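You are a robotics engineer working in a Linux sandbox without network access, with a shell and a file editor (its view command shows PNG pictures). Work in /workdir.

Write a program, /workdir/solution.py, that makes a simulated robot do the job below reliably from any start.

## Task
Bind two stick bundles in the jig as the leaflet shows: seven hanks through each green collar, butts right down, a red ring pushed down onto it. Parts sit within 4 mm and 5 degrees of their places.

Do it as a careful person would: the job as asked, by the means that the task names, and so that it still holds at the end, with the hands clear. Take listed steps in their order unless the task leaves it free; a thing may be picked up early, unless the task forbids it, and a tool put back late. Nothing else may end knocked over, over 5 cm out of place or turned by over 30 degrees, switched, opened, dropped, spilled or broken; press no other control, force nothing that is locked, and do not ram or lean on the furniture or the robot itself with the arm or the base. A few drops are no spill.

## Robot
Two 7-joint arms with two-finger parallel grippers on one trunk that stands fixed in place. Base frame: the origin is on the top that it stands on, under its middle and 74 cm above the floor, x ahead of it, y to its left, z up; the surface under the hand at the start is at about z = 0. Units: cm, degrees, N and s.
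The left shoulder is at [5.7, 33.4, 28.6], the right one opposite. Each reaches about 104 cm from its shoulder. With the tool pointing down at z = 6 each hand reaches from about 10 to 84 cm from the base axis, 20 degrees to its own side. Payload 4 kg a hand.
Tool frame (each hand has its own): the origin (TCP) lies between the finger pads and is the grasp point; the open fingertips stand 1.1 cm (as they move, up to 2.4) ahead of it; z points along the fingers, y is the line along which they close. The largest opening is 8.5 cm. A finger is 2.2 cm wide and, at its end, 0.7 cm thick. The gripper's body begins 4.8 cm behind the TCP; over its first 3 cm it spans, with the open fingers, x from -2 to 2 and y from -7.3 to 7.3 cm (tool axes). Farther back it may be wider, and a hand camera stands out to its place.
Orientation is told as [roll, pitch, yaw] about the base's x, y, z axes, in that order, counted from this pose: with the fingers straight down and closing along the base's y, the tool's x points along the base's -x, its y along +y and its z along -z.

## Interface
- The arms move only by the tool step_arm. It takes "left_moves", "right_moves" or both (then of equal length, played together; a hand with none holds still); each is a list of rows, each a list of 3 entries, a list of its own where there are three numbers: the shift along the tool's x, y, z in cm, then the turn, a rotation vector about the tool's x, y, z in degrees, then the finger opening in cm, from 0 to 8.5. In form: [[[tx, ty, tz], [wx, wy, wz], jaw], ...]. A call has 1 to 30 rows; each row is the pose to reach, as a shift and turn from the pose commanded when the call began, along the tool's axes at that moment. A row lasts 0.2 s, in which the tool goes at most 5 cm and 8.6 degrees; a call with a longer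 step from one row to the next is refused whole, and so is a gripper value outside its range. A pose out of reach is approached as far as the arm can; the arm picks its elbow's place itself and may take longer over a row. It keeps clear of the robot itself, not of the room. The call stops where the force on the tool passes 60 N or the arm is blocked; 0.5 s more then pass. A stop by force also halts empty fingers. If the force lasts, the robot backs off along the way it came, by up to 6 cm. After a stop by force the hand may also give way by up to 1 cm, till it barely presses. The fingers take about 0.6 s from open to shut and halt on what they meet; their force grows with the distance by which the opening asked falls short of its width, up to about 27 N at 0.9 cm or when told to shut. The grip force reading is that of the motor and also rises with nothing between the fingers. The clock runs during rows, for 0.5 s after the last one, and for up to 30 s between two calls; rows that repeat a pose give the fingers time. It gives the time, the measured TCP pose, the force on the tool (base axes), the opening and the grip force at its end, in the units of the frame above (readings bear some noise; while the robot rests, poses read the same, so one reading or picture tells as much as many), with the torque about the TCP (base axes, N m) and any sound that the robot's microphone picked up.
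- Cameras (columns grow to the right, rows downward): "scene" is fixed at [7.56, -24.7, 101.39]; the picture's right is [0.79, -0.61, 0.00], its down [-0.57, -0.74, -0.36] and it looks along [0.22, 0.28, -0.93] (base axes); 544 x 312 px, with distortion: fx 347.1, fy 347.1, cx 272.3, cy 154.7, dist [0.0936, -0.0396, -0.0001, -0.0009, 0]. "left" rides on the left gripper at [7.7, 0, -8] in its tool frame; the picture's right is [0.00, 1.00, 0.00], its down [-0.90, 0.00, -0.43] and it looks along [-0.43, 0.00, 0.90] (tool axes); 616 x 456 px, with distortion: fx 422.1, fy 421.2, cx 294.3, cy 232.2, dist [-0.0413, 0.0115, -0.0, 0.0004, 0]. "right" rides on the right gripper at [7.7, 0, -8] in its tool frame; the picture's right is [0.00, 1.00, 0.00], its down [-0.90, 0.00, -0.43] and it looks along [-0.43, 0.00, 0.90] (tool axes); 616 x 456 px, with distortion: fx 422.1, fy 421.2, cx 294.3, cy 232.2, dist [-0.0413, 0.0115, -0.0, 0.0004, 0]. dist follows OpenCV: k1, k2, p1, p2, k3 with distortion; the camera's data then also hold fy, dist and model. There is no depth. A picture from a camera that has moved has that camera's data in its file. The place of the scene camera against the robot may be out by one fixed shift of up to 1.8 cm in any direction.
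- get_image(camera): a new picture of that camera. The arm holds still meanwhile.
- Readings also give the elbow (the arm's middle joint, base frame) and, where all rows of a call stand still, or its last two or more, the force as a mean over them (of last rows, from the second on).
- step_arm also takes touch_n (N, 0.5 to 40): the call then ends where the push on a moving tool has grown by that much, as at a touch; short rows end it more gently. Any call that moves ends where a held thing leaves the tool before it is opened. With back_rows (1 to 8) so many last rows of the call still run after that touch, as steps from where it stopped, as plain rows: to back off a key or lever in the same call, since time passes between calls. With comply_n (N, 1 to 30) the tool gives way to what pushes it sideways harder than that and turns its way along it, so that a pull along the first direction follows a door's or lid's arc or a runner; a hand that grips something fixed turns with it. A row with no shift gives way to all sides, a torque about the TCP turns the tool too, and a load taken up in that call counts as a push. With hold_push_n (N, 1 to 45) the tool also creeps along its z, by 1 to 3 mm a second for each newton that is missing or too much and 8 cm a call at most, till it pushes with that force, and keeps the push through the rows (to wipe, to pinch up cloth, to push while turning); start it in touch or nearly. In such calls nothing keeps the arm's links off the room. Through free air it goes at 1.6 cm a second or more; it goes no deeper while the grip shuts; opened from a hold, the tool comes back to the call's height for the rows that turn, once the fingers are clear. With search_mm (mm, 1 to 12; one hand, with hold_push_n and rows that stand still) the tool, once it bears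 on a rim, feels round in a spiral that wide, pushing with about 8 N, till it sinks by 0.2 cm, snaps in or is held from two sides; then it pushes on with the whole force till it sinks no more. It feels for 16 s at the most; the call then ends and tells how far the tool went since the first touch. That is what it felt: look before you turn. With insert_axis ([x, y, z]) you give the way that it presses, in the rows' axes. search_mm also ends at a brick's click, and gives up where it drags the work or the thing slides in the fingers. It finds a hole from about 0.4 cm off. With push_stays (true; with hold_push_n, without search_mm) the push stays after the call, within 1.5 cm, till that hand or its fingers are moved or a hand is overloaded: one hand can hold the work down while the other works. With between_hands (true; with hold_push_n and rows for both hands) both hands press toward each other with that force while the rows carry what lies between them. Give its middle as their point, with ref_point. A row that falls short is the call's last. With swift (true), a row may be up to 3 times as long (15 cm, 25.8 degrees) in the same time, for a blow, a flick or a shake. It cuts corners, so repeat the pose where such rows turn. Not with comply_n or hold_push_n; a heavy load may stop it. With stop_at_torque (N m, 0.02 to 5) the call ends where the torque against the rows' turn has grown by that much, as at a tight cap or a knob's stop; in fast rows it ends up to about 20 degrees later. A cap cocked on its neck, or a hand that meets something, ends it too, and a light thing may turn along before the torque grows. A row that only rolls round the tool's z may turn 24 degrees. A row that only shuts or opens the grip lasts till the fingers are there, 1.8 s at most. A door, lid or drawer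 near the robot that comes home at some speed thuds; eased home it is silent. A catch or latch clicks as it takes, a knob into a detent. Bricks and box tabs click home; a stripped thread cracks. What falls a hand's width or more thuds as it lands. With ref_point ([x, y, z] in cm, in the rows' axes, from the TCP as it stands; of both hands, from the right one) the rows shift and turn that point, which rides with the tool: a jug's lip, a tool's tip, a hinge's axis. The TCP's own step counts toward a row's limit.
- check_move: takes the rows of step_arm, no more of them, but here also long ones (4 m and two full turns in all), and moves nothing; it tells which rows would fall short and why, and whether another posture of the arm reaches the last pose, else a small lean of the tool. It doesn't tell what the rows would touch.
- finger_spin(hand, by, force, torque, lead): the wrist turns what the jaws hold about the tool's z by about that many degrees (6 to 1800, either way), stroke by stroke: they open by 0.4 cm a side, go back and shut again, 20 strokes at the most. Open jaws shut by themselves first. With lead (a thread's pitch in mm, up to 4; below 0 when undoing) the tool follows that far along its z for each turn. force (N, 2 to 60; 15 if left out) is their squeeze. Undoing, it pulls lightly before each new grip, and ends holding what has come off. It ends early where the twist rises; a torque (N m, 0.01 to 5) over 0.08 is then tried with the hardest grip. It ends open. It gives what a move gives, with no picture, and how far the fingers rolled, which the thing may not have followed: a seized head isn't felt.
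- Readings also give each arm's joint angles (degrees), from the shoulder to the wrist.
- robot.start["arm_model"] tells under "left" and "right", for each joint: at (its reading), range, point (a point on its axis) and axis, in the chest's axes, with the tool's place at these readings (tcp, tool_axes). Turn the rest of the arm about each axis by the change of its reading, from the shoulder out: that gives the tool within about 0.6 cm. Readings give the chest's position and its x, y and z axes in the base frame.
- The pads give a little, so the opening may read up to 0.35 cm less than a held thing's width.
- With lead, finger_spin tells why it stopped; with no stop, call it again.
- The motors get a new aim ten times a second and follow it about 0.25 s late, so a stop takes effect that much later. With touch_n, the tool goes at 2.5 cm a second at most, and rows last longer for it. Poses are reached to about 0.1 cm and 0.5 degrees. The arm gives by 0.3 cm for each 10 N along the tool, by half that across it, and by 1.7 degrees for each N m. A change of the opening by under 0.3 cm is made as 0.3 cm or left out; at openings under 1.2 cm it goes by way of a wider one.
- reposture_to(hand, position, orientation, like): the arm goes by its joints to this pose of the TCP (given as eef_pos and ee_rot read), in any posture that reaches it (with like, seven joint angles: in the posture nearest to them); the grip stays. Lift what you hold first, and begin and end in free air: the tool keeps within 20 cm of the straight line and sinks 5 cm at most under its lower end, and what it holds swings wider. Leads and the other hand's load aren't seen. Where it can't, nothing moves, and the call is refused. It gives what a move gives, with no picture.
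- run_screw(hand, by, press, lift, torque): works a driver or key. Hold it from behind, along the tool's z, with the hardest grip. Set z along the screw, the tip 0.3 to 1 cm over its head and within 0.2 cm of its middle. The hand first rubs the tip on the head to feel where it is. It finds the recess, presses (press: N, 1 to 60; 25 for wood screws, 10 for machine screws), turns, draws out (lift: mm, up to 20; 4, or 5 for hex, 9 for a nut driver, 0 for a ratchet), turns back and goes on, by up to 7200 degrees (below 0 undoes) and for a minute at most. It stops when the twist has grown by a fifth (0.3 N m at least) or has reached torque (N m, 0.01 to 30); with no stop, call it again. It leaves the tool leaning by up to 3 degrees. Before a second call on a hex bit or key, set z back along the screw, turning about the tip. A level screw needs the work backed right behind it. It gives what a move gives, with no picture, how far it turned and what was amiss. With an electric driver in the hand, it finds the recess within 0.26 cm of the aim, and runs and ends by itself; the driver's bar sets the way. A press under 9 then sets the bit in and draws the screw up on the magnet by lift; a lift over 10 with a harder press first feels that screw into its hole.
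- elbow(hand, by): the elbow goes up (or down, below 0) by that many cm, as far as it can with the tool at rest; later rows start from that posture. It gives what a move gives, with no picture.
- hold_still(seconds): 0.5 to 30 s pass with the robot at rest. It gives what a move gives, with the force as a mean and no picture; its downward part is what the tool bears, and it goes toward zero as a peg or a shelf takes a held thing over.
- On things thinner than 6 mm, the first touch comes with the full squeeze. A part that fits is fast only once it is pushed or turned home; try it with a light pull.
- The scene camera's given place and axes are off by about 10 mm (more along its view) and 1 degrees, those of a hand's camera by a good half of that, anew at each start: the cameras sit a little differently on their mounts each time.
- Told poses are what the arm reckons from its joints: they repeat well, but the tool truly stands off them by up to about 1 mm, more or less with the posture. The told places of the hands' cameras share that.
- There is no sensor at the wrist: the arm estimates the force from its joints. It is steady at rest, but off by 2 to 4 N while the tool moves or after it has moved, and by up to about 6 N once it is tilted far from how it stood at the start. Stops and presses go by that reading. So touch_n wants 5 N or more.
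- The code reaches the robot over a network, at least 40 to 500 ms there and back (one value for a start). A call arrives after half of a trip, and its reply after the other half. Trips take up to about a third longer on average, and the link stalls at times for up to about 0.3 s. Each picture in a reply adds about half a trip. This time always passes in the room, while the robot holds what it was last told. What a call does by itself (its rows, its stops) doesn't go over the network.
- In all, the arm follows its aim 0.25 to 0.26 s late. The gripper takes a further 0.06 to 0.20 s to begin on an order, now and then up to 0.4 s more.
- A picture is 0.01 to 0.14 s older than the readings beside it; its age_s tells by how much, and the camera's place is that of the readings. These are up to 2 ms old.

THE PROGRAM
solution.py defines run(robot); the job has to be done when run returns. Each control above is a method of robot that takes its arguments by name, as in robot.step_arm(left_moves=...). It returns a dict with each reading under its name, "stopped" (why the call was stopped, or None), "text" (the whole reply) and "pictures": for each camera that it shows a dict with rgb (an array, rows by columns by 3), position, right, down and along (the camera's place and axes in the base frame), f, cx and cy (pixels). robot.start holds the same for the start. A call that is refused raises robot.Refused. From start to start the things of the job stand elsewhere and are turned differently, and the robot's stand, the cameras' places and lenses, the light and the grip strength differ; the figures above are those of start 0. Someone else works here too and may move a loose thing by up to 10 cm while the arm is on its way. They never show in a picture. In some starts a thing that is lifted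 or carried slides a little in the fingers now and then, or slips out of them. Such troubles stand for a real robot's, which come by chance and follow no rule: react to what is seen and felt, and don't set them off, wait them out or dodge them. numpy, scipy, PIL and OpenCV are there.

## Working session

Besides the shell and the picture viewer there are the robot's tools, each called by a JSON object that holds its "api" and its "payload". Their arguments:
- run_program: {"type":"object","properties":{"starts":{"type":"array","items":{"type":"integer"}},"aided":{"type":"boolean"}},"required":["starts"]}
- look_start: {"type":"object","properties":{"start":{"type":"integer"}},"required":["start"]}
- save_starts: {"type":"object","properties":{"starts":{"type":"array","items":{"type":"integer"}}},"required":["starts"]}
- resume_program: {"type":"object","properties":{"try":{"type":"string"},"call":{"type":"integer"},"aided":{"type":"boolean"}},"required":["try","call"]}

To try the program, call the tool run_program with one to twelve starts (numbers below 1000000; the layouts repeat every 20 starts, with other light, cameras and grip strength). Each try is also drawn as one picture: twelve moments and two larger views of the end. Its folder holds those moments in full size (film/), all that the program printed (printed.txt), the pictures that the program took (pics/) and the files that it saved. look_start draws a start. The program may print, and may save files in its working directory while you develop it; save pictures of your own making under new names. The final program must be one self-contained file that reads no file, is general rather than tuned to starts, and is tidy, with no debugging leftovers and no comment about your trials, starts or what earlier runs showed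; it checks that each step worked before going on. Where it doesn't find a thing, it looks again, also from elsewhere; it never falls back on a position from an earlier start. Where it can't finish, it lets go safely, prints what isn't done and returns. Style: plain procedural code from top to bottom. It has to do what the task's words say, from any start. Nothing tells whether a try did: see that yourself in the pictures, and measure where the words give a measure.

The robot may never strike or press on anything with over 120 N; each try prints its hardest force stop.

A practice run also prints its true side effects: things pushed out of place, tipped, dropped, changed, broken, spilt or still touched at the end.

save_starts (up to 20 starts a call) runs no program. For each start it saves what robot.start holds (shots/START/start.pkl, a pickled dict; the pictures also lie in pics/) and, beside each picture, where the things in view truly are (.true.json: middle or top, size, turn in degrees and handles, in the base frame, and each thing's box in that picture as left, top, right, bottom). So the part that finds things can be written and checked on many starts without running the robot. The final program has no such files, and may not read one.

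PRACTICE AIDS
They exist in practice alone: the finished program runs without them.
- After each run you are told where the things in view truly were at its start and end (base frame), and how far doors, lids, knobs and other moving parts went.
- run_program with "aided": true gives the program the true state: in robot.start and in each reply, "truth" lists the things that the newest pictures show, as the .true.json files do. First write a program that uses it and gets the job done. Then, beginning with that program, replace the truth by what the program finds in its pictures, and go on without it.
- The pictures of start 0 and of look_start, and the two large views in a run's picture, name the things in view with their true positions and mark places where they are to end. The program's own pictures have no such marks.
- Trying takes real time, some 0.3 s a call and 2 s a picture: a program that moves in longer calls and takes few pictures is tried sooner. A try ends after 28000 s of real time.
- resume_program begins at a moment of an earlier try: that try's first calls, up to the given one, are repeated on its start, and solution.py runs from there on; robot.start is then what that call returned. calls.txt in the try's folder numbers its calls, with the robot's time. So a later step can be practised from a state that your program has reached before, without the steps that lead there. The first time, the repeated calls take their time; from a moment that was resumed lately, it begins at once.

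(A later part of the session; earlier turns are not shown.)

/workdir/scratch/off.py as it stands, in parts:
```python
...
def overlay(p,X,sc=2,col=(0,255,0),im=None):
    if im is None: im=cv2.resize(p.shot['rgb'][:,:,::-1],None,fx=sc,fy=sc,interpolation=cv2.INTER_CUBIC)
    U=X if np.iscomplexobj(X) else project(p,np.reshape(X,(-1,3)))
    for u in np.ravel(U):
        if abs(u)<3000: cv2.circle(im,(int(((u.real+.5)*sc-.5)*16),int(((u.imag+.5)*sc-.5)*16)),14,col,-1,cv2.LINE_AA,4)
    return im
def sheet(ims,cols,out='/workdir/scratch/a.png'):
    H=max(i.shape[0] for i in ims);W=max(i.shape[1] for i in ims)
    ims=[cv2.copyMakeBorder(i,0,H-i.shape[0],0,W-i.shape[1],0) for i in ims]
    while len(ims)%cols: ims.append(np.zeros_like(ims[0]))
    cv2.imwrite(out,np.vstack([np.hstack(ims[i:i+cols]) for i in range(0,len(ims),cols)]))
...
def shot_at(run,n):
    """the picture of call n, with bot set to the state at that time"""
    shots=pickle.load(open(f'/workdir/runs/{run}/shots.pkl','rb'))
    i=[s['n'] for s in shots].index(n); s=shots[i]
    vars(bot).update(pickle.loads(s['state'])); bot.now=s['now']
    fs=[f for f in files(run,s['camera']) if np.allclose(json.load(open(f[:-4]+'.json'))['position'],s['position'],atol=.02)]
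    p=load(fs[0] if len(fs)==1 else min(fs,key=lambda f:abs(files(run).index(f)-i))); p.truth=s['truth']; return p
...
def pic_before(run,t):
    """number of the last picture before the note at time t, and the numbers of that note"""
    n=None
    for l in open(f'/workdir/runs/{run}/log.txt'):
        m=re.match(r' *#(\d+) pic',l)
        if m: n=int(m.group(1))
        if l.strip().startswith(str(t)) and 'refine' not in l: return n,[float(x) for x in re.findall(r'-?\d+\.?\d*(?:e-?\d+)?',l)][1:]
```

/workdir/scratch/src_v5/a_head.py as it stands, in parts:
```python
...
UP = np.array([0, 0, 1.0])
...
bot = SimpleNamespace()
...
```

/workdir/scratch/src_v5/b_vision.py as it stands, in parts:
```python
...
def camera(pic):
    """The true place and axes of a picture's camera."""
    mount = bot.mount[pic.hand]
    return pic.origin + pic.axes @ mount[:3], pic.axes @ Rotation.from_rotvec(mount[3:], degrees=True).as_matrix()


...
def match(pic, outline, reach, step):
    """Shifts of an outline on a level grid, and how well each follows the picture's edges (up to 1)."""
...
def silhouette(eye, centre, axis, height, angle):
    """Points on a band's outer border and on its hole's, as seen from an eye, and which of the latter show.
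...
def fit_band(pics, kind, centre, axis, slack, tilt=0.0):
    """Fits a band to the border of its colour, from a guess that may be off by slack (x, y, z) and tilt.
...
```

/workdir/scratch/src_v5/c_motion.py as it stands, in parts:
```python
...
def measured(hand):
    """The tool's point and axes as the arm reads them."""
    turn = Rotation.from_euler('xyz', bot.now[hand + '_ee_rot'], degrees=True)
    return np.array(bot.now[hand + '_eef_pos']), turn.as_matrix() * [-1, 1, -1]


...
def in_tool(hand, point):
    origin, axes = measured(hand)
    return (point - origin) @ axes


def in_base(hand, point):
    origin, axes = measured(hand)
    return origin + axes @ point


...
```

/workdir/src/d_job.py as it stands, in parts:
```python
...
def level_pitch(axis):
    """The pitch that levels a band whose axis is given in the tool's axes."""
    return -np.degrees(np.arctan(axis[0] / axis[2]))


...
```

```bash
cd /workdir; sed -n 1,400p src/d_job.py
```

```text
# ---------------------------------------------------------------- getting to know the bench

def socket(side, z, jig=None):
    return at(bot.jig[side] if jig is None else jig, 0, SIDE[side] * SOCKET_Y, z)


def around(side, jig, bearing, radius):
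    """A spot round a socket; bearing 90 is toward the middle of the jig, 180 toward the robot."""
    turn = np.radians(bearing)
    return at(jig, radius * np.cos(turn), SIDE[side] * (SOCKET_Y - radius * np.sin(turn)), 0)


def cell(side, jig, bearing):
    """The spot of a hank in its bundle; the centre one has no bearing."""
    return socket(side, 0, jig) if bearing is None else around(side, jig, bearing, CELL_PITCH - 0.08)


def hole(side, index):
    x, y = HOLES[index]
    return at(bot.rack[side], x, SIDE[side] * y, HOLE_FLOOR_Z)


def work_yaw(hand):
    """The yaw that turns the hand's camera toward the middle of the jig."""
    return 90 * SIDE[hand] + bot.jig[hand][2]


def views(hand, stations):
    """Pictures from stations (x, y toward the hand's own side, height, yaw to that side, pitch), one by one."""
    take_turn(hand)
    if bot.jaw[hand] < 8.5:
        jaws(hand, 8.5)
    for x, y, height, yaw, pitch in stations:
        goal = view((x, y * SIDE[hand]), height, yaw * SIDE[hand], pitch)
        way = [lifted(bot.aim[hand], TRAVEL_Z), lifted(goal, TRAVEL_Z), goal]
        if reachable(hand, way):
            move(hand, *way)
            yield look(hand)


OVERVIEW = [(27, 2, 55, 90, 25), (27, 30, 55, 90, 25), (16, 14, 52, 120, 15), (14, -8, 55, 90, 25),
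            (38, 10, 52, 90, 15)]
OUTSKIRTS = [(45, 24, 52, 90, 15), (40, 44, 52, 90, 10), (24, 48, 55, 90, 10), (18, 30, 52, 150, 10)]


def learn_jig(hand):
    """Finds the jig and calibrates the hand's camera on it."""
    bot.mount[hand] = np.zeros(6)
    jig = next((place for place in map(find_jig, views(hand, OVERVIEW + OUTSKIRTS)) if place is not None), None)
    if jig is None:
        raise Mishap('the jig was not found')
    x, y = jig[0], jig[1] * SIDE[hand]
    pics = list(views(hand, [(x, y + 2, 42, 20, 20), (x + 10, y + 2, 41, 90, 18), (x - 8, y + 2, 41, 90, 18),
                             (x, y + 5, 41, 170, 5), (x, y + 9, 40, 90, 0), (x, y + 5, 22, 90, 0)]))
    bot.jig[hand] = calibrate(hand, pics, jig)
    if bot.jig[hand] is None:
        raise Mishap('the views of the jig do not agree')


def learn_rack(hand):
    near = at(bot.jig[hand], RACK_OFFSET[0], SIDE[hand] * RACK_OFFSET[1], 0) + [0, 0, bot.jig[hand][2]]
    x, y = near[0], near[1] * SIDE[hand]
    for pic in views(hand, [(x - 2, y - 2, 43, 90, 10), (x - 6, y, 48, 90, 20), (x + 5, y - 4, 48, 90, 15)]):
        bot.rack[hand] = find_rack(pic, near)
        if bot.rack[hand] is not None:
            return
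    raise Mishap('the rack was not found')


def jig_in(pic):
    """The jig's place as this very picture has it, so that the errors of the arm's posture drop out."""
    place = refine(pic, JIG, bot.jig[pic.hand])
    return bot.jig[pic.hand] if place is None else place


def apart(a, b):
    """The level distance of two points."""
    return np.linalg.norm(a[:2] - b[:2])


def loose_bands(pics, kind):
    """The bands of a kind, as (centre, axis), but for those at a socket that has its collar."""
    return [(centre, axis) for centre, axis, quality in find_bands(pics, kind)
            if quality > (0.45 if axis[2] == 1 else 0.75)
            and all(apart(centre, socket(side, 0)) > 3 for side in bot.collars)]


def survey(side, kind):
    """Looks over the bench for the loose bands; returns the one of a kind that is handiest for a side."""
    pics = []
    for hand, stations in product((side, OTHER[side]), (OVERVIEW, OUTSKIRTS)):
        pics += views(hand, stations)
        bot.bands = {name: loose_bands(pics, name) for name in HEIGHT}
        if bot.bands[kind]:
            take_turn(side)
            return max(bot.bands[kind], key=lambda band: band[0][1] * SIDE[side] + 100 * (
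                min(apart(band[0], socket(side, 0)), apart(band[0], shelf(side))) < 3.5))
    raise NoWay(f'no loose {kind} was found')


# ---------------------------------------------------------------- handling bands

YAWS = np.arange(-60, 301, 15)
PITCHES = (0, -15, 15, -30, 30, -45, 45)
BAND_OPENING = 7.0
NUDGES = ((0, 0), (0, 0), (0, 0.15), (0, -0.15), (0.15, 0), (-0.15, 0))


def shelf(side):
    """A spot on the rack's top from which a ring can be taken from the side."""
    return at(bot.rack[side], 0, -6.5 * SIDE[side], RACK_Z)


def band_grip(kind, spot, yaw, pitch):
    """The pose that has a band, resting at the spot, between the ends of the pads."""
    pose = posed(spot, yaw, pitch)
    clear = 1.3 if kind == 'collar' else 0.45
    rise = clear + 0.9 * np.cos(np.radians(pitch)) + 1.1 * abs(np.sin(np.radians(pitch)))
    return shifted(pose, rise * UP - 1.2 * tool_axes(pose)[:, 2])


def way_to_band(hand, kind, spot, angles, height, opening=BAND_OPENING):
    """The best way to a band's spot at one of the (yaw, pitch), with a last stop at a height above it."""
    grips = [band_grip(kind, spot, *pair) for pair in angles]
    ways = [[*way, grip] for grip in grips
            for way in routes(hand, shifted(grip, (height - 5) * UP - 5 * tool_axes(grip)[:, 2]))]
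    return best_way(options(hand, ways, spot, 2.2, opening))[1]


def level_pitch(axis):
    """The pitch that levels a band whose axis is given in the tool's axes."""
    return -np.degrees(np.arctan(axis[0] / axis[2]))


def band_shift(hand, kind, centre, axis):
    """Checks that a band is still in its place, and tells how far it is off."""
    seen, _, quality = fit_band([look(hand)], kind, centre, axis, (1, 1, 0))
    note('pick', kind, centre, axis, seen - centre, quality)
    if quality < 0.3 or apart(seen, centre) > 1.5:
        raise Mishap(f'the {kind} is no longer where it was')
    return seen - centre


def pick_band(hand, kind, band, angles, by_faces=False):
    """Takes a band across, or by the top of its faces. Returns its centre and its axis in the tool's axes."""
    centre, axis = band
    spot, across = foot(kind, centre, axis), HEIGHT[kind] if by_faces else 2 * BAND_R
    for floor in (0, RACK_Z):
        if abs(spot[2] - floor) < 0.8:
            centre, spot = centre + UP * (floor - spot[2]), spot + UP * (floor - spot[2])
    *way, grip = way_to_band(hand, kind, spot + 1.8 * by_faces * UP, angles, 9, across + 2.3)
    jaws(hand, across + 2.3)
    move(hand, *way)
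    shift = band_shift(hand, kind, centre, axis)
    grip, centre = shifted(grip, shift), centre + shift
    bot.failed.append(grip)
    move(hand, shifted(grip, 3.5 * UP - 4 * (spot[2] > 5) * tool_axes(grip)[:, 2]))
    band_shift(hand, kind, centre, axis)
    if not move(hand, grip, step=0.5, touch=8):
        if bot.aim[hand][2] > grip[2] + 0.6:
            raise Mishap(f'the fingers met something beside the {kind}')
        move(hand, shifted(bot.aim[hand], 0.2 * UP))
    grasp(hand, across - 0.4, across + 0.5)
    bot.failed.pop()
    bot.bands[kind] = [other for other in bot.bands[kind] if apart(other[0], centre) > 2]
    return in_tool(hand, centre), axis @ measured(hand)[1]


def held_band(hand, kind, centre):
    """Measures the band in the fingers and levels it. Returns its centre in the tool's axes, and the jig's place."""
    pic = look(hand)
    tilts = Rotation.from_rotvec(np.outer([0, -25, 25], measured(hand)[1][:, 1]), degrees=True).apply(UP)
    fits = [fit_band([pic], kind, in_base(hand, centre), axis, (0.5, 0.5, 0.5), 8) for axis in tilts]
    seen, axis, quality = max(fits, key=lambda fit: fit[2] + 0.5 * fit[1][2])
    centre, jig, pitch = in_tool(hand, seen), jig_in(pic), level_pitch(axis @ measured(hand)[1])
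    note('held', kind, centre, pitch - bot.aim[hand][4], quality)
    if quality < 0.4:
        raise Mishap(f'the {kind} could not be made out in the fingers')
    if abs(pitch - bot.aim[hand][4]) > 30 or abs(pitch) > 82:
        raise Mishap(f'the {kind} has turned too far in the fingers')
    if abs(pitch - bot.aim[hand][4]) > 3:
        move(hand, [*bot.aim[hand][:4], pitch])
    return centre, jig


def let_go(hand):
    """Opens the fingers and draws them back from a band."""
    jaws(hand, BAND_OPENING)
    move(hand, shifted(bot.aim[hand], 2 * UP - 5 * tool_axes(bot.aim[hand])[:, 2]))


def set_band(hand, kind, centre, spot_on):
    """Sets the held band down on the spot that spot_on gives for the jig's place."""
    angles = product(SIDE[hand] * YAWS, [bot.aim[hand][4]])
    move(hand, *way_to_band(hand, kind, spot_on(bot.jig[hand]), angles, 11)[:-1])
    for nudge in NUDGES:
        hover = bot.aim[hand]
        centre, jig = held_band(hand, kind, centre)
        rest = spot_on(jig) + [*nudge, HEIGHT[kind] / 2]
        move(hand, steered(hand, centre, rest + 3.0 * UP))
        move(hand, steered(hand, centre, rest + 1.4 * UP), step=0.5, touch=6)
        move(hand, steered(hand, centre, rest - 0.6 * UP), step=0.12, touch=6)
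        note('set', kind, in_base(hand, centre) - rest, bot.now['stopped'] is not None)
        if in_base(hand, centre)[2] < rest[2] + 0.4:
            let_go(hand)
            return
        move(hand, lifted(bot.aim[hand], hover[2]), hover)
    raise Mishap(f'the {kind} would not go down to its place')


def lay_flat(hand, kind, band):
    """Takes a band that is tilted or awkward to reach, and lays it on a free spot before the jig.

    One that stands on its side is turned so far that it tips flat as the fingers open. Where it has
    rolled up against something, it is only brought out by its faces at first.
    """
    take_turn(hand)
    axis = band[1]
    heading = np.degrees(np.arctan2(axis[1], axis[0]))
    try:
        yaws = SIDE[hand] * YAWS if axis[2] == 1 else yaws_along(hand, heading)
        centre, axis = pick_band(hand, kind, band, product(yaws, PITCHES))
        pitch = np.clip(level_pitch(axis), -50, 55)
    except NoWay:
        if axis[2] > 0.35:
            raise
        centre, _ = pick_band(hand, kind, band, product(yaws_along(hand, heading + 90), PITCHES), by_faces=True)
        pitch = 0
    move(hand, shifted(bot.aim[hand], 8 * UP))
    for spot in sorted((at(bot.jig[hand], -9.5, y, 0) for y in (0, 4, -4, 8, -8, 12, -12)), key=crowding)[:4]:
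        with suppress(NoWay):
            move(hand, *way_to_band(hand, kind, spot, product(SIDE[hand] * YAWS, [pitch]), 9)[:-1])
            move(hand, steered(hand, centre, spot + 4.5 * UP))
            move(hand, steered(hand, centre, spot), step=0.2, touch=6)
            return let_go(hand)
    raise NoWay('there is no clear way to a free spot')


def crowding(spot):
    """How closely the robot's post and the loose bands hem a spot in."""
    gaps = [apart(spot, other) for bands in bot.bands.values() for other, _ in bands]
    return 10 - min(10, apart(spot, ROBOT[0]) - 6, *gaps)


def yaws_along(hand, heading):
    """The yaws within the hand's range at which its fingers close across a heading."""
    return [yaw for yaw in heading + 180 * np.arange(-3, 4) if YAWS[0] <= yaw * SIDE[hand] <= YAWS[-1]]


def bring_band(side, kind, band, spot_on):
    """Brings a loose band to a spot; one that lies badly is laid flat first, by whichever hand can."""
    if band[1][2] == 1:
        with suppress(NoWay):
            centre, _ = pick_band(side, kind, band, product(SIDE[side] * YAWS, PITCHES))
    if bot.held[side]:
        return set_band(side, kind, centre, spot_on)
    try:
        lay_flat(side, kind, band)
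    except NoWay:
        put_back(side)
        lay_flat(OTHER[side], kind, band)
    raise Mishap(f'the {kind} had to be laid flat first')


def put_back(hand):
    """Sets what the hand holds down where it was taken from, and lets go."""
    if bot.held[hand]:
        origin = bot.origin[hand]
        front = at(bot.jig[hand], -7.5, SIDE[hand] * 12, TRAVEL_Z)
        move(hand, lifted(bot.aim[hand], TRAVEL_Z), front, lifted(origin, TRAVEL_Z), step=3)
        move(hand, lifted(origin, origin[2] + 5))
        move(hand, origin, step=0.3, touch=6)
        jaws(hand, width(hand) + 2)
        move(hand, shifted(bot.aim[hand], 2 * UP - 5 * tool_axes(bot.aim[hand])[:, 2]))


# ---------------------------------------------------------------- step 1: the collars

def collar_error(hand):
    """How far the collar in the hand's socket is off its middle, seen from straight above; None if there is none."""
    pose = posed((0, 0, 0), work_yaw(hand), 12)
    pose = shifted(pose, socket(hand, 33) - tool_axes(pose) @ CAMERA)
    move(hand, lifted(bot.aim[hand], TRAVEL_Z), lifted(pose, TRAVEL_Z), pose)
    pic = look(hand)
    middle = socket(hand, LEDGE_Z + HEIGHT['collar'] / 2, jig_in(pic))
    centre, _, quality = fit_band([pic], 'collar', middle, UP, (0.5, 0.5, 0))
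    note('collar', centre - middle, quality)
    return centre - middle if quality > 0.45 else None


def centre_collar(hand, error):
    """Takes hold of the collar in its socket and shifts it by its error."""
    grip = band_grip('collar', socket(hand, LEDGE_Z), work_yaw(hand), 0)
    along = tool_axes(grip)[:, 0]
    jaws(hand, BAND_OPENING)
    move(hand, shifted(grip, 12 * UP), shifted(grip, 3 * UP))
    move(hand, grip, step=0.5, touch=8)
    grasp(hand, 4.3, 5.2)
    start = measured(hand)[0]
    move(hand, shifted(grip, 0.5 * UP))
    move(hand, steered(hand, np.zeros(3), start - along * (error @ along)), step=0.1, touch=6)
    let_go(hand)


def seat_collar(side):
    band = survey(side, 'collar')
    if apart(band[0], socket(side, 0)) > 0.6 or collar_error(side) is None:
        bring_band(side, 'collar', band, lambda jig: socket(side, LEDGE_Z, jig))
    for allowed in (0.12, 0.15, 0.25):
        error = collar_error(side)
        if error is None:
            break
        if np.linalg.norm(error) < allowed:
            bot.collars.append(side)
            return
        centre_collar(side, error)
    raise Mishap('the collar does not sit in the middle of its socket')


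# ---------------------------------------------------------------- steps 2 and 3: the hanks

CELLS = (None, 30, 330, 90, 270, 150, 210)
HANK_GRIP_Z, CARRY_Z, RELEASE_Z = 25.2, 33.0, BUNDLE_TOP_Z + 2.6
HANK_OPENING = 3.0


def take_hank(hand):
    """Draws the nearest hank from the hand's rack. Once a hank has fallen, it is first set straight in its hole."""
    spot = hole(hand, bot.holes[hand][0]) * [1, 1, 0]
    for turn in (90, 0) if bot.shaken else (0,):
        jaws(hand, 4.2)
        move(hand, lifted(bot.aim[hand], 30), posed(spot + 30 * UP, work_yaw(hand) + turn * SIDE[hand]))
        if not move(hand, spot + HANK_GRIP_Z * UP, step=0.6, touch=7):
            bot.shaken = True
            raise Mishap('the fingers met something beside a hank')
        if turn:
            jaws(hand, 1.4)
    bot.holes[hand].pop(0)
    bot.strays[hand].append(spot)
    grasp(hand, 0.7, 1.5)
    move(hand, spot + CARRY_Z * UP, step=2)


def carry_hank(hand, side):
    """Takes an upright hank out between the standing ones and holds it before a socket."""
    start, goal = bot.aim[hand], stand(hand, side)
    standing = KDTree(np.vstack([standing_hanks(), ROBOT[:1]])[:, :2])

    def cost(way):
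        points = between([start, *way], 0.5, 90)[:, :2]
        return len(points) / 20 + (np.maximum(3 - standing.query(points)[0], 0) ** 2).sum()

    steps = [shifted(start, turned(heading)[:, 0] * length) for heading in range(0, 360, 30) for length in (0, 4, 8)]
    move(hand, *min(([step, np.r_[goal[0], step[1] + aside, goal[2:]], goal] for step in steps for aside in (0, -5, 5)),
                    key=cost), step=3)


def stand(hand, side):
    """The pose in which a hand holds a hank before a socket."""
    return posed(around(side, bot.jig[hand], 180, 7.5) + CARRY_Z * UP, work_yaw(hand))


def held_hank(hand):
    """Measures the held hank and sets it upright. Returns its butt in the tool's axes, and the jig's place."""
    for _ in range(3):
        pic = look(hand)
        butt, down, clarity = fit_hank(pic, *measured(hand), HANK_GRIP_Z - HOLE_FLOOR_Z)
        if clarity > 3:
            butt, pitch = in_tool(hand, butt), level_pitch(down @ measured(hand)[1])
            if abs(pitch - bot.aim[hand][4]) > 1:
                move(hand, [*bot.aim[hand][:4], pitch])
            return butt, jig_in(pic)
        move(hand, shifted(bot.aim[hand], [-1.5, -1.5 * SIDE[hand], 0]))
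    raise Mishap('the hank could not be made out in the fingers')


def set_hank(hand, side, bearing):
    """Brings the held hank round the bundle, feeds it into its cell and lets it down."""
    last = 180 if bearing is None else bearing
    for nudge in NUDGES:
        start = bot.aim[hand]
        butt, jig = held_hank(hand)
        target = cell(side, jig, bearing) + [*nudge, 0]
        spots = [around(side, jig, b, 4.8) for b in np.linspace(180, last, abs(last - 180) // 30 + 1)]
        way = [steered(hand, butt, spot + (COLLAR_TOP_Z + 2.4) * UP) for spot in spots + [target]]
        move(hand, *way, step=1.6)
        low = steered(hand, butt, target)
        low[2] = RELEASE_Z + 1.1 * abs(np.sin(np.radians(low[4])))
        entered = move(hand, low, step=0.16, touch=6)
        note('hank in', hand, bearing, butt, in_base(hand, butt) - target, entered, bot.now[hand + '_force'])
        if entered:
            jaws(hand, 2.2)
            if jaws(hand, 0) < 0.3:
                move(hand, lifted(bot.aim[hand], 31))
                return
            bot.held[hand] = width(hand)
            note('hank stayed up', width(hand))
        move(hand, *way[::-1], start, step=1.6)
```

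```bash
cd /workdir; sed -n 400,729p src/d_job.py
```

```text
        move(hand, *way[::-1], start, step=1.6)
    raise Mishap('a hank would not go into its cell')


def search_hank(spot):
    """Looks for a fallen hank round a spot. Returns its top and the direction to its butt, or None."""
    def look_round(place, offsets):
        hand = 'left' if place[1] > 0 else 'right'
        x, y = np.clip(place[0], 24, 42), abs(place[1])
        for pic in views(hand, [(x + dx, y + dy, 50, 90, 18) for dx, dy in offsets]):
            blank_out(pic, standing_hanks())
            yield pic

    pics = list(look_round(spot, ((0, 0), (10, 8), (-10, 8), (-10, -12), (10, -12))))
    found = find_hank(pics, spot)
    if found is None or found[2] < 0.75:
        middle = spot if found is None else found[0] + found[1] * HANK_LENGTH / 2
        pics += look_round(middle, ((-8, -2), (0, 15), (15, 0), (0, -17)))
        found = find_hank(pics, spot)
    bot.bands = {kind: loose_bands(pics, kind) for kind in HEIGHT}
    park(bot.working)
    return found and found[:2]


def approach(hand, way, opening):
    """Follows a way to a fallen hank, feeling for the last of it, and shuts the fingers on it."""
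    take_turn(hand)
    jaws(hand, opening)
    bot.failed.append(way[-1])
    move(hand, *way[:-1])
    if not move(hand, way[-1], step=0.4, touch=7):
        if np.linalg.norm((bot.aim[hand] - way[-1])[:3]) > 0.6:
            raise Mishap('the fingers met something beside a fallen hank')
        move(hand, shifted(bot.aim[hand], -0.15 * tool_axes(way[-1])[:, 2]))
    grasp(hand, 0.7, 1.5)
    bot.failed.pop()


def take_by_top(side, top, down):
    """Takes a hank that stands or leans by its top end. Returns the hand."""
    choices = []
    for hand in SIDE:
        grips = [pointing(top + 0.5 * down, yaw, down) for yaw in SIDE[hand] * YAWS]
        ways = [[*way, grip] for grip in grips for way in routes(hand, shifted(grip, -5 * down))]
        choices += options(hand, ways, top - 3 * UP, 0, HANK_OPENING, 4 * (hand != side))
    hand, way = best_way(choices)
    approach(hand, way, HANK_OPENING)
    upright = posed((top + HANK_LENGTH * down) * [1, 1, 0] + CARRY_Z * UP, bot.aim[hand][3])
    move(hand, shifted(bot.aim[hand], 3.5 * UP), upright, step=2)
    return hand


def take_by_shaft(side, top, down):
    """Takes a lying hank across its shaft and hands its top end to the other hand. Returns that hand."""
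    choices = []
    for hand, length in product(SIDE, (12.5, 10, 15, 17.5, 20, 22)):
        spot, ways = top + length * down, []
        spot[2] = max(spot[2], HANK_R)
        for yaw, lean in product(yaws_along(hand, np.degrees(np.arctan2(down[1], down[0]))), (0, -15, 15)):
            pose = posed(spot, yaw, lean - np.degrees(np.arctan(down[2] / (down @ turned(yaw))[0])))
            ahead = tool_axes(pose)[:, 2]
            grip = lifted(shifted(pose, -1.5 * ahead), 0.2 - 2.4 * ahead[2] + 1.1 * np.hypot(*ahead[:2]))
            ways += [[*way, grip] for way in routes(hand, shifted(grip, -5 * ahead))]
        choices += options(hand, ways, spot - HANK_R * UP, 0, HANK_OPENING, abs(length - 12) / 8 + 4 * (hand == side))
    hand, way = best_way(choices)
    approach(hand, way, HANK_OPENING)
    top, down = in_tool(hand, top) * [1, 0, 1], down @ measured(hand)[1] * [1, 0, 1]
    move(hand, shifted(bot.aim[hand], 6 * UP), step=1.5)
    return hand_over(hand, top, down)


def hand_over(giver, top, down):
    """Holds a hank (top and direction in the giver's axes) aslant, so that the other hand can take its top end."""
    taker, slant = OTHER[giver], np.degrees(np.arctan2(down[0], down[2]))
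    meeting, along = np.array([28, 0, 47.0]), np.array([0, SIDE[giver], -1]) / np.sqrt(2)
    pose = posed(meeting, 90 * SIDE[giver], -45 - slant) if slant < 0 else posed(meeting, 270 * SIDE[giver], 45 - slant)
    pose = shifted(pose, -tool_axes(pose) @ top)
    lowest = min(in_base(giver, end)[2] for end in (top, top + HANK_LENGTH * down)) - bot.aim[giver][2]
    high = lifted(bot.aim[giver], BUNDLE_TOP_Z + 4 - lowest)
    level = posed([meeting[0], 8 * SIDE[giver], high[2]], high[3], np.copysign(90, slant) - slant)
    move(giver, high, level, [*level[:3], pose[3]], [*level[:2], 40, *pose[3:]], pose, step=3)
    grip = pointing(in_base(giver, top) + 0.3 * along, 180 * SIDE[taker], along)
    jaws(taker, 6.5)
    way = [posed((meeting[0], 18 * SIDE[taker], 42), grip[3]), shifted(grip, -11 * along)]
    move(taker, *way, shifted(grip, -5 * along))
    try:
        if not move(taker, grip, step=0.5, touch=12):
            raise Mishap('the fingers met the hank as it was handed over')
        grasp(taker, 0.7, 1.5)
    except Mishap:
        move(taker, *way[::-1])
        park(taker)
        raise
    jaws(giver, 4)
    move(giver, shifted(pose, -9 * tool_axes(pose)[:, 2]))
    take_turn(taker)
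    before = stand(taker, taker)
    move(taker, [*before[:2], grip[2]], lifted(before, grip[2]), before, step=3)
    return taker


def take_fallen(side, top, down):
    """Takes a hank that has fallen and holds it upright. Returns the hand."""
    if down[2] < -0.64:
        with suppress(NoWay):
            hand = take_by_top(side, top, down)
    if not any(bot.held.values()):
        hand = take_by_shaft(side, top, down)
    empty = min(set(range(len(HOLES))) - set(bot.holes[hand]), default=0)
    bot.origin[hand] = posed(hole(hand, empty) * [1, 1, 0] + HANK_GRIP_Z * UP, work_yaw(hand))
    return hand


def add_hank(side):
    """Adds a hank to a bundle: a fallen one if it can be had, else the next from the rack."""
    hand, strays = side, bot.strays[side]
    free = [bearing for bearing in CELLS if bearing not in bot.cells[side]]
    if strays:
        bot.shaken = True
        found = search_hank(strays[-1])
        if not found and not bot.holes[side] and apart(strays[-1], socket(side, 0)) > BORE_R:
            places = (at(bot.jig[side], x, y, 0) for x, y in ((-8, 15), (-8, -15), (10, 30), (10, -30)))
            found = next(filter(None, map(search_hank, places)), None)
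        note('EVENT found', found)
        top, down = found or (strays[-1] * [1, 1, 0] + BUNDLE_TOP_Z * UP, -UP)
        butt = top + HANK_LENGTH * down
        if apart(butt, socket(side, 0)) < BORE_R and down[2] < -0.98 and top[2] < BUNDLE_TOP_Z + 1:
            bot.cells[side].append(min(free, key=lambda bearing: apart(butt, cell(side, bot.jig[side], bearing))))
            strays.pop()
            return
        if found:
            strays[-1] = (top + butt) / 2
            with suppress(NoWay):
                hand = take_fallen(side, top, down)
    if not bot.held[hand]:
        if not bot.holes[side]:
            raise NoWay('a fallen hank could not be ' + ('reached' if found else 'found'))
        take_turn(side)
        take_hank(side)
    bearing = free[0] if hand == side or free[0] is None else free[-1]
    carry_hank(hand, side)
    set_hank(hand, side, bearing)
    strays.pop()
    bot.cells[side].append(bearing)


# ---------------------------------------------------------------- step 4: the rings

HOOKS = ((120, 0.4), (195, 0.4), (150, 0.7), (210, 0.7), (90, 0.7), (240, 0.5))


def ring_angles(hand, turn):
    """The yaw and pitch of a hand that comes from its own side, turned by so much to come from the front."""
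    return work_yaw(hand) - SIDE[hand] * turn, 62


def ring_seat(side, jig):
    """The centre of a ring that rests on its collar."""
    return socket(side, COLLAR_TOP_Z + HEIGHT['ring'] / 2, jig)


def ring_pose(hand, centre, lean, target):
    """The present pose, leaned by a rotation vector and shifted to have the held ring's centre at the target."""
    axes = Rotation.from_rotvec(lean, degrees=True).as_matrix() @ tool_axes(bot.aim[hand])
    roll, pitch, yaw = Rotation.from_matrix(axes * [-1, 1, -1]).as_euler('xyz', degrees=True)
    return shifted(posed(target, yaw, pitch, roll), bot.aim[hand][:3] - measured(hand)[0] - axes @ centre)


def thread_ring(hand, centre):
    """Hooks the tilted ring behind the tips on one side, draws them in and slides it down round the bundle.

    Where it lands on a tip, or sticks because it has shut a hank out, it is lifted off and begins from
    another side. Returns its centre in the tool's axes, and the jig's place.
    """
    for bearing, swing in islice(bot.hooks[hand], len(HOOKS)):
        centre, jig = held_band(hand, 'ring', centre)
        tips = socket(hand, BUNDLE_TOP_Z + HEIGHT['ring'] / 2, jig)
        low = around(hand, jig, bearing, 1) - socket(hand, 0, jig)
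        back, *way = [ring_pose(hand, centre, tilt * np.cross(UP, low), tips + out * low + up * UP)
                      for out, up, tilt in ((0, 2.5, 0), (1.1, 1.2, 15), (1.1, 0, 15), (-swing, -0.1, 15),
                                            (-swing, -0.9, 15), (0, -1.8, 0), (0, -3, 0))]
        move(hand, way[0])
        if move(hand, *way[1:], step=0.15, touch=7):
            move(hand, steered(hand, centre, ring_seat(hand, jig) + UP), step=0.7, touch=12)
        note('thread', swing, bearing, not bot.now['stopped'], in_base(hand, centre) - tips, bot.now[hand + '_force'])
        if in_base(hand, centre)[2] < ring_seat(hand, jig)[2] + 2:
            return centre, jig
        move(hand, lifted(bot.aim[hand], way[0][2]), back, step=1.5)
    raise Mishap('the ring would not go over the bundle')


def side_view(hand, z, turn=30):
    """A picture of the hand's bundle from the side, with the fingers pointing at a height on it."""
    pose = band_grip('ring', socket(hand, z), *ring_angles(hand, turn))
    pose = shifted(pose, -12 * tool_axes(pose)[:, 2])
    if apart(pose, bot.aim[hand]) > 13 or abs(pose[4] - bot.aim[hand][4]) > 20:
        move(hand, lifted(bot.aim[hand], TRAVEL_Z), lifted(pose, TRAVEL_Z))
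    with suppress(Mishap):
        move(hand, pose)
    return look(hand)


def ring_on_bundle(hand, z):
    """The height of a ring round the hand's bundle, looked for near a height; None if there is none."""
    pic = side_view(hand, z)
    return ring_height(pic, socket(hand, 0, jig_in(pic)))


def take_ring_again(side, height):
    """Takes a ring that has slipped onto a bundle, clear of any hank that it has shut out.

    One that hangs aslant on the tips is laid on the table instead.
    """
    pics, near = [side_view(side, height, turn) for turn in (0, 30)], socket(side, height + HEIGHT['ring'] / 2)
    centre, axis, _ = band_pose(pics, 'ring', near)
    if centre[2] < BUNDLE_TOP_Z - 4:
        centre = fit_band(pics, 'ring', near, UP, (0.3, 0.3, 1))[0]
    elif axis[2] < 0.9:
        lay_flat(side, 'ring', (centre, axis))
        raise Mishap('the ring hung on the tips of the bundle')
    centre[2] = max(centre[2], COLLAR_TOP_Z + HEIGHT['ring'] / 2 + 0.2)
    angles = [ring_angles(side, turn) for turn in (30, 15, 0, -15, -30)]
    for pair in sorted(angles, key=lambda pair: abs((centre - socket(side, 0)) @ turned(pair[0])[:, 1]) // 0.3):
        with suppress(NoWay):
            return pick_band(side, 'ring', (centre, UP), [pair])[0]
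    raise NoWay('the ring on the bundle could not be reached')


def take_ring(side):
    """Takes a loose ring from the side, by way of the rack's top. Returns its centre in the tool's axes."""
    band = survey(side, 'ring')
    if apart(band[0], shelf(side)) > 2 or band[1][2] < 1:
        bring_band(side, 'ring', band, lambda jig: shelf(side))
        park(side)
        band = (shelf(side) + UP * HEIGHT['ring'] / 2, UP)
    return pick_band(side, 'ring', band, [ring_angles(side, turn) for turn in (0, 10, 20)])[0]


def fit_ring(side):
    """Puts a ring over a bundle, unless one is round it already, and pushes it down onto the collar."""
    angles, jig = ring_angles(side, 30), bot.jig[side]
    jaws(side, 8.5)
    park(side)
    height = ring_on_bundle(side, 17)
    centre = take_ring(side) if height is None else take_ring_again(side, height)
    bot.origin[side] = band_grip('ring', shelf(side), *ring_angles(side, 10))
    if height is None or height > COLLAR_TOP_Z + 2:
        above = band_grip('ring', socket(side, BUNDLE_TOP_Z + 1.5), *angles)
        move(side, lifted(bot.aim[side], TRAVEL_Z), lifted(above, TRAVEL_Z), above)
        centre, jig = thread_ring(side, centre)
    move(side, steered(side, centre, ring_seat(side, jig) - 0.8 * UP), step=0.1, touch=10)
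    note('ring down', in_base(side, centre) - ring_seat(side, jig), bot.now['stopped'] is not None)
    jaws(side, 8.5)
    height = ring_on_bundle(side, COLLAR_TOP_Z)
    if height is None or height > COLLAR_TOP_Z + 0.6:
        raise Mishap('the ring does not rest on the collar')
    bot.rings.append(side)


def straighten(side):
    """Gathers a bundle's tips over the middle of its socket from two sides, so that no hank is left leaning."""
    top = socket(side, BUNDLE_TOP_Z + 0.5)
    park(side)
    jaws(side, 7.5)
    for turn, across in ((90, 3.2), (0, 3.0)):
        pose = posed(top, work_yaw(side) + turn * SIDE[side])
        move(side, lifted(bot.aim[side], 32), lifted(pose, 32))
        if not move(side, pose, step=0.6, touch=10):
            raise Mishap('the fingers met the tips of the bundle')
        jaws(side, across)
        note('straighten', width(side), bot.now[side + '_force'], bot.now[side + '_finger_force'])
        jaws(side, 7.5)


# ---------------------------------------------------------------- the job

def clear_hands():
    """After a mishap: sets down what the hands hold and takes them aside."""
    for hand in sorted(SIDE, key=lambda hand: bot.held[hand]):
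        for action in (put_back, park):
            with suppress(Mishap):
                action(hand)


def attempt(step, side, tries=8):
    """Does a step, and begins it again after a mishap or a picture that no fit can be made to."""
    for count in range(tries):
        try:
            take_turn(side)
            return step(side)
        except (Mishap, ValueError) as mishap:
            note('MISHAP', step.__name__, side, mishap)
            if isinstance(mishap, Slip) and step is add_hank:
                bot.strays[side][-1] = bot.aim[bot.working][:3]
            clear_hands()
            if count == tries - 1:
                raise


def run(robot):
    bot.robot, bot.now, bot.working, bot.collars, bot.rings = robot, robot.start, None, [], []
    bot.aim, bot.sent, bot.origin, bot.mount, bot.jig, bot.rack = {}, {}, {}, {}, {}, {}
    bot.jaw, bot.held, bot.failed, bot.shaken = dict.fromkeys(SIDE, 8.5), dict.fromkeys(SIDE, 0), [], False
    bot.holes = {side: list(range(len(HOLES))) for side in SIDE}
    bot.cells, bot.strays = {side: [] for side in SIDE}, {side: [] for side in SIDE}
    bot.bands, bot.hooks = {kind: [] for kind in HEIGHT}, {side: cycle(HOOKS) for side in SIDE}
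    try:
        for hand in SIDE:
            take_bearings(hand)
            park(hand)
        for hand in SIDE:
            attempt(learn_jig, hand)
            attempt(learn_rack, hand)
        for side in ('right', 'left'):
            attempt(seat_collar, side)
        for side in ('left', 'right'):
            attempt(add_hank, side)
        for side in ('right', 'left'):
            for _ in range(6):
                attempt(add_hank, side)
        for side in ('left', 'right'):
            for step in (straighten, fit_ring, straighten):
                attempt(step, side)
        park(bot.working)
        print('Both bundles are bound.')
    except (Mishap, ValueError) as mishap:
        print(f'Stopped: {mishap}.')
        for side in SIDE:
            print(f'Not done on the {side}: {int(side not in bot.collars)} collar, '
                  f'{len(CELLS) - len(bot.cells[side])} hanks, {int(side not in bot.rings)} ring.')
```

```bash
cd /workdir; cat src/z_dev.py; cat scratch/off.py; cat scratch/ev.sh; ls runs | tail -12; ls runs/053_start234 | head; grep -n "held ring" runs/053_start234/*.txt | cut -c1-200
```

```text
import builtins, traceback, pickle, base64, os
np.set_printoptions(precision=2, suppress=True, linewidth=200)
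LOG, STATES, SHOTS = [], {}, []
DEV = SimpleNamespace(countdown=None, resume=None, body=None, drop=lambda hand, w: None, rng=None, first=0)
def note(*a):
    LOG.append(f"{bot.now['clock']:6.1f} " + ' '.join(str(np.round(x, 2) if isinstance(x, (float, np.floating)) else x) for x in a))
def snapshot(label=''):
    STATES[bot.robot.n] = pickle.dumps({k: v for k, v in vars(bot).items() if k not in ('robot', 'now')})
    LOG.append(f"       # state {bot.robot.n} {label}")
class Spy:
    def __init__(self, robot): self.robot = robot; self.n = DEV.first
    def __getattr__(self, name):
        f = getattr(self.robot, name)
        if not callable(f) or name == 'Refused': return f
        def call(**k):
            h = k.get('hand') or ('left' if 'left_moves' in k else 'right')
            rows, dropped = k.get(h + '_moves'), False
            if name == 'step_arm' and DEV.countdown is not None and DEV.countdown[0] == h:
                if not bot.held[h]: DEV.countdown = None
                elif DEV.countdown[1] < len(rows):
                    i = DEV.countdown[1]; DEV.countdown = None; dropped = True
                    k[h + '_moves'] = rows[:i] + [[r[0], r[1], bot.held[h] + 1.0] for r in rows[i:i + 2]]
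                else: DEV.countdown = (h, DEV.countdown[1] - len(rows))
            r = f(**k); self.n += 1
            if dropped:
                r = dict(f(**{h + '_moves': [[[0, 0, 0], [0, 0, 0], 0]]})); self.n += 1
                r['stopped'] = 'test drop'; note('EVENT test drop', h, r[h + '_eef_pos'])
            if name == 'get_image':
                LOG.append(f"       #{self.n} pic {k['camera']}")
                SHOTS.append(dict(n=self.n, camera=k['camera'], position=r['pictures'][k['camera']]['position'], truth=r.get('truth'), state=pickle.dumps({k: v for k, v in vars(bot).items() if k not in ('robot', 'now')}), now={k: v for k, v in bot.now.items() if k not in ('pictures', 'truth', 'text', 'arm_model')}))
            elif name == 'check_move': pass
            else:
                heard = [l for l in r['text'].split('\n') if l.startswith('heard')]
                LOG.append(f"       #{self.n} {name[:4]} {h} t{r['clock']} {r[h + '_eef_pos']} {r[h + '_ee_rot']} F{r[h + '_force']} w{r[h + '_gripper_width']} q{np.round(r[h + '_joint angles']).astype(int)} e{np.round(r[h + '_elbow']).astype(int)} {(r['stopped'] or '')[:110]} {heard or ''}")
            return r
        return call
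real_grasp = grasp
def grasp(hand, *a, **k):
    real_grasp(hand, *a, **k)
    rows = DEV.drop(hand, bot.held[hand])
    DEV.countdown = None if rows is None else (hand, int(rows))
real_attempt = attempt
def attempt(step, *a, **k):
    snapshot(f'{step.__name__} {a}')
    return real_attempt(step, *a, **k)
real_run = run
def run(robot):
    DEV.rng = np.random.default_rng(int(abs(sum(robot.start['left_eef_pos']) + robot.start['pictures']['scene']['rgb'].sum() if 'scene' in robot.start.get('pictures', {}) else 1)))
    try:
        if DEV.resume:
            bot.robot, bot.now = Spy(robot), robot.start
            vars(bot).update(pickle.loads(base64.b64decode(DEV.resume)))
            DEV.body()
        else:
            real_run(Spy(robot))
    except Exception:
        LOG.append(traceback.format_exc()); print(traceback.format_exc()[-400:])
    finally:
        open('log.txt', 'w').write('\n'.join(LOG) + '\n')
        pickle.dump(STATES, open('states.pkl', 'wb')); pickle.dump(SHOTS, open('shots.pkl', 'wb'))
import glob, json, sys, cv2, numpy as np
np.set_printoptions(precision=2, suppress=True, linewidth=200)
def note(*a): print(*[np.round(x,2) if isinstance(x,(float,np.floating)) else x for x in a])
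for f in sorted(glob.glob('/workdir/src/[a-y]*_*.py')): exec(compile(open(f).read(), f, 'exec'))
bot.mount={'left':np.zeros(6),'right':np.zeros(6)}
def load(f):
    d=json.load(open(f[:-4]+'.json')); d['rgb']=cv2.imread(f)[:,:,::-1].copy()
    p=prepare(d,'left' if 'left' in f.split('/')[-1] else 'right'); p.name=f; return p
def files(run,hand=''): return [f for f in sorted(glob.glob(f'/workdir/runs/{run}/pics/*{hand}.png'),key=lambda f:int(f.split('/')[-1].split('_')[0])) if '/000_' not in f]
def overlay(p,X,sc=2,col=(0,255,0),im=None):
    if im is None: im=cv2.resize(p.shot['rgb'][:,:,::-1],None,fx=sc,fy=sc,interpolation=cv2.INTER_CUBIC)
    U=X if np.iscomplexobj(X) else project(p,np.reshape(X,(-1,3)))
    for u in np.ravel(U):
        if abs(u)<3000: cv2.circle(im,(int(((u.real+.5)*sc-.5)*16),int(((u.imag+.5)*sc-.5)*16)),14,col,-1,cv2.LINE_AA,4)
    return im
def sheet(ims,cols,out='/workdir/scratch/a.png'):
    H=max(i.shape[0] for i in ims);W=max(i.shape[1] for i in ims)
    ims=[cv2.copyMakeBorder(i,0,H-i.shape[0],0,W-i.shape[1],0) for i in ims]
    while len(ims)%cols: ims.append(np.zeros_like(ims[0]))
    cv2.imwrite(out,np.vstack([np.hstack(ims[i:i+cols]) for i in range(0,len(ims),cols)]))
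import pickle
def shot_at(run,n):
    """the picture of call n, with bot set to the state at that time"""
    shots=pickle.load(open(f'/workdir/runs/{run}/shots.pkl','rb'))
    i=[s['n'] for s in shots].index(n); s=shots[i]
    vars(bot).update(pickle.loads(s['state'])); bot.now=s['now']
    fs=[f for f in files(run,s['camera']) if np.allclose(json.load(open(f[:-4]+'.json'))['position'],s['position'],atol=.02)]
    p=load(fs[0] if len(fs)==1 else min(fs,key=lambda f:abs(files(run).index(f)-i))); p.truth=s['truth']; return p
import re
def pic_before(run,t):
    """number of the last picture before the note at time t, and the numbers of that note"""
    n=None
    for l in open(f'/workdir/runs/{run}/log.txt'):
        m=re.match(r' *#(\d+) pic',l)
        if m: n=int(m.group(1))
        if l.strip().startswith(str(t)) and 'refine' not in l: return n,[float(x) for x in re.findall(r'-?\d+\.?\d*(?:e-?\d+)?',l)][1:]
#!/bin/sh
for d in /workdir/runs/$1*; do echo "== $(basename $d) $(tail -1 $d/printed.txt)"; grep -v '^ *#' $d/log.txt | python3 -c "
import sys,re
for l in sys.stdin:
    w=l.split()
    if len(w)<2: continue
    n=[float(x) for x in re.findall(r'-?\d+\.?\d*',l)]
    show=False
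    if any(k in l for k in ('MISHAP','Error','Refused','EVENT','ASTRAY')): show='slipped' not in l or not test
    elif 'CHECK' in l: l=l[:20]+l[l.find('(row'):]; show=False
    elif w[1]=='hank' and w[2]=='in': show='False' in l
    elif w[1]=='hank' and w[2]=='stayed': show=True
    elif w[1]=='hank': show=abs(n[1])>.9 or abs(n[2])>.6 or abs(n[4])>.5 or min(n[-2:])<6
    elif w[1]=='collar': show=max(abs(n[1]),abs(n[2]))>.12
    elif w[1]=='thread': show='False' in l
    elif w[1]=='ring': show=w[2]=='down' and abs(n[3])>.3 or w[2]=='height' and n[2]>.2 and abs(n[1]-6.5)>.4
    elif w[1]=='held': show=abs(n[4])>4 or n[5]<.6
    elif w[1]=='pick': show=n[-1]<.65 or n[6]<1
    test='test drop' in l
    if show: print(re.sub(r' +',' ',l.rstrip().replace('EVENT ','').replace('array','').replace('MISHAP','!').replace(',',''))[:130])
"; done
052_start228
052_start229
053_start230
053_start231
053_start232
053_start233
053_start234
053_start235
053_start236
053_start237
053_start238
053_start239
calls.txt
film
film.png
log.txt
pics
printed.txt
shots.pkl
solution.py
states.pkl
runs/053_start234/log.txt:418: 641.9 held ring [ 0.24 -0.1   2.33] -0.12 0.96
runs/053_start234/log.txt:440: 674.1 held ring [-0.86  0.11  1.75] 1.59 1.0
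runs/053_start234/log.txt:526: 820.2 held ring [-1.47  0.09  3.48] -11.77 1.0
runs/053_start234/log.txt:586: 908.4 held ring [-0.14  0.06  1.78] -1.03 1.0
runs/053_start234/log.txt:608: 938.1 held ring [-0.73  0.01  1.44] 2.93 0.99
```

```bash
cd /workdir; sed -n 515,532p runs/053_start234/log.txt | cut -c1-170; cat > scratch/t.py <<'E'
import glob,re,numpy as np
rows=[]
for f in glob.glob('/workdir/runs/0[45]*/log.txt'):
    for l in open(f):
        m=re.match(r' *([\d.]+) held (ring|collar) \[(.*)\] (\S+) (\S+)',l)
        if m: rows.append((f.split('/')[-2],m.group(1),m.group(2),*map(float,m.group(3).split()),float(m.group(4)),float(m.group(5))))
for k in('ring','collar'):
    r=[x for x in rows if x[2]==k]; a=np.array([x[3:] for x in r])
    print(k,len(r),np.percentile(a[:,2],[0,1,5,50,95,99,100]))
    for x in sorted(r,key=lambda x:-x[5])[:8]: print(x)
E
python3 scratch/t.py
```

```text
       #411 pic right
 808.7 pick ring [  6.17 -13.05   0.8 ] [0. 0. 1.] [0.09 0.04 0.  ] 1.0
       #412 step right t810.6 [6.39, -12.83, 6.22] [-0.1, -15.1, -120.0] F[2.1, 1.8, 1.3] w7.03 q[ -54  -49 -105  136  -52   62   48] e[-14  -8  56]  
       #413 pic right
 810.6 pick ring [  6.26 -13.01   0.8 ] [0. 0. 1.] [-0. -0.  0.] 1.0
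       #414 step right t813.8 [6.48, -12.74, 2.78] [-0.1, -15.0, -120.0] F[0.2, -0.2, 1.6] w7.03 q[ -67  -43 -128  138  -53   44   44] e[-7 -7 59]  
       #415 step right t815.6 [6.47, -12.74, 2.8] [-0.1, -14.9, -120.0] F[0.2, -0.2, 1.6] w4.88 q[ -67  -43 -128  138  -53   44   44] e[-7 -7 59]  
 815.6 way right 53 4 13.0 [  39.68  -18.74    6.76 -225.    -15.      0.  ] 4.5
       #417 step right t820.2 [40.65, -19.68, 17.64] [-0.2, -15.1, 135.0] F[-0.3, -1.1, -0.4] w4.88 q[-125  -46 -101  104  -50   87   -6] e[23 -7 57]  
       #418 pic right
 820.2 refine [ 0.13 -0.06] 145 0.52
 820.2 held ring [-1.47  0.09  3.48] -11.77 1.0
       #419 step right t822.2 [40.62, -19.64, 17.66] [0.1, -27.0, 135.2] F[-1.3, -0.9, -0.8] w4.88 q[-137  -48 -108   99  -50   97   -3] e[ 28 -10  56]  
       #420 step right t823.3 [41.61, -20.53, 10.18] [0.0, -27.0, 135.0] F[-0.5, 0.3, 0.0] w4.88 q[-141  -55 -114  102  -56   91    2] e[ 32 -10  52]  
       #421 step right t824.8 [41.53, -20.51, 8.56] [0.1, -26.9, 135.1] F[-0.6, -0.1, 0.3] w4.88 q[-142  -57 -114  102  -57   90    4] e[ 33 -10  51]  
       #422 step right t828.9 [41.61, -20.44, 6.78] [0.0, -26.8, 135.1] F[-0.7, 0.2, 1.7] w4.88 q[-142  -59 -116  103  -59   88    5] e[34 -9 50]  
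 828.9 set ring [ 0.05  0.05 -0.46] False
       #423 step right t830.0 [41.6, -20.43, 6.64] [0.0, -26.8, 135.1] F[-0.4, 0.3, -0.8] w7.0 q[-142  -59 -116  103  -59   88    5] e[34 -9 50]  
ring 179 [0.83   1.2554 1.44   1.79   2.383  2.778  4.58  ]
('041_start178', '617.2', 'ring', -0.85, 0.01, 4.58, -12.67, 1.0)
('053_start234', '820.2', 'ring', -1.47, 0.09, 3.48, -11.77, 1.0)
('052_start225', '728.7', 'ring', 0.3, 0.14, 2.58, 1.93, 0.98)
('041_start174', '650.5', 'ring', 0.1, -0.18, 2.52, 0.91, 0.95)
('041_start172', '833.8', 'ring', 0.12, -0.01, 2.49, 1.08, 1.0)
('041_start170', '866.9', 'ring', 0.36, -0.23, 2.48, -0.34, 0.89)
('052_start222', '622.6', 'ring', 0.16, 0.07, 2.43, 0.35, 0.96)
('041_start179', '753.2', 'ring', 0.22, 0.1, 2.42, 0.94, 0.97)
collar 101 [1.62 1.65 1.75 2.1  2.32 2.39 2.42]
('052_start223', '119.2', 'collar', 0.1, 0.12, 2.42, 0.17, 0.93)
('049_start219', '104.6', 'collar', 0.06, 0.18, 2.39, -1.46, 0.92)
('049_start212', '121.1', 'collar', 0.14, 0.11, 2.38, -1.28, 0.94)
('053_start230', '185.7', 'collar', 0.15, -0.14, 2.36, 0.24, 0.98)
('041_start186', '111.9', 'collar', 0.14, -0.01, 2.33, -4.86, 0.9)
('052_start223', '128.1', 'collar', 0.12, 0.19, 2.32, -0.36, 0.93)
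('052_start229', '236.0', 'collar', 0.23, -0.05, 2.31, -0.83, 1.0)
('049_start211', '178.1', 'collar', 0.16, 0.04, 2.31, -0.64, 1.0)
```

```bash
cd /workdir; cat > scratch/t.py <<'E'
exec(open('/workdir/scratch/off.py').read())
ims=[]
for run,t in (('053_start234',820.2),('041_start178',617.2)):
    n,_=pic_before(run,t); p=shot_at(run,n); hand=p.hand
    centre=np.array([0.1,0,1.9])
    tilts = Rotation.from_rotvec(np.outer([0, -25, 25], measured(hand)[1][:, 1]), degrees=True).apply(UP)
    im=None
    for axis,col in zip(tilts,((0,255,0),(255,0,0),(0,255,255))):
        c,a,q=fit_band([p],'ring',in_base(hand,centre),axis,(.5,.5,.5),8)
        print(run,in_tool(hand,c),level_pitch(a@measured(hand)[1])-bot.aim[hand][4],q,a[2])
        o,i,s=silhouette(camera(p)[0],c,a,1.6,np.arange(-24,24)*np.pi/24)
        im=overlay(p,np.r_[o,i[s]],2,col,im)
    ims.append(im[400:900,300:900])
sheet(ims,2)
E
python3 scratch/t.py
```

```text
053_start234 [0.33 0.04 2.02] 0.08080788143208295 0.9864864864864865 0.9999455540400949
053_start234 [0.21 0.15 2.96] 24.74857806520032 0.5930232558139535 0.9074218838138468
053_start234 [-1.48  0.09  3.49] -11.686000014835006 1.0 0.9793708098170172
041_start178 [0.25 0.02 1.96] -0.44619423931303537 0.9864864864864865 0.9999502027881731
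041_start178 [0.58 0.07 2.3 ] 22.28644607203354 0.5795454545454546 0.9259349706886575
041_start178 [-1.83  0.04  3.57] -12.55620643991228 0.9583333333333334 0.9756526062051445<string>:26: DeprecationWarning: Pickle, copy, and deepcopy support will be removed from itertools in Python 3.14.
```

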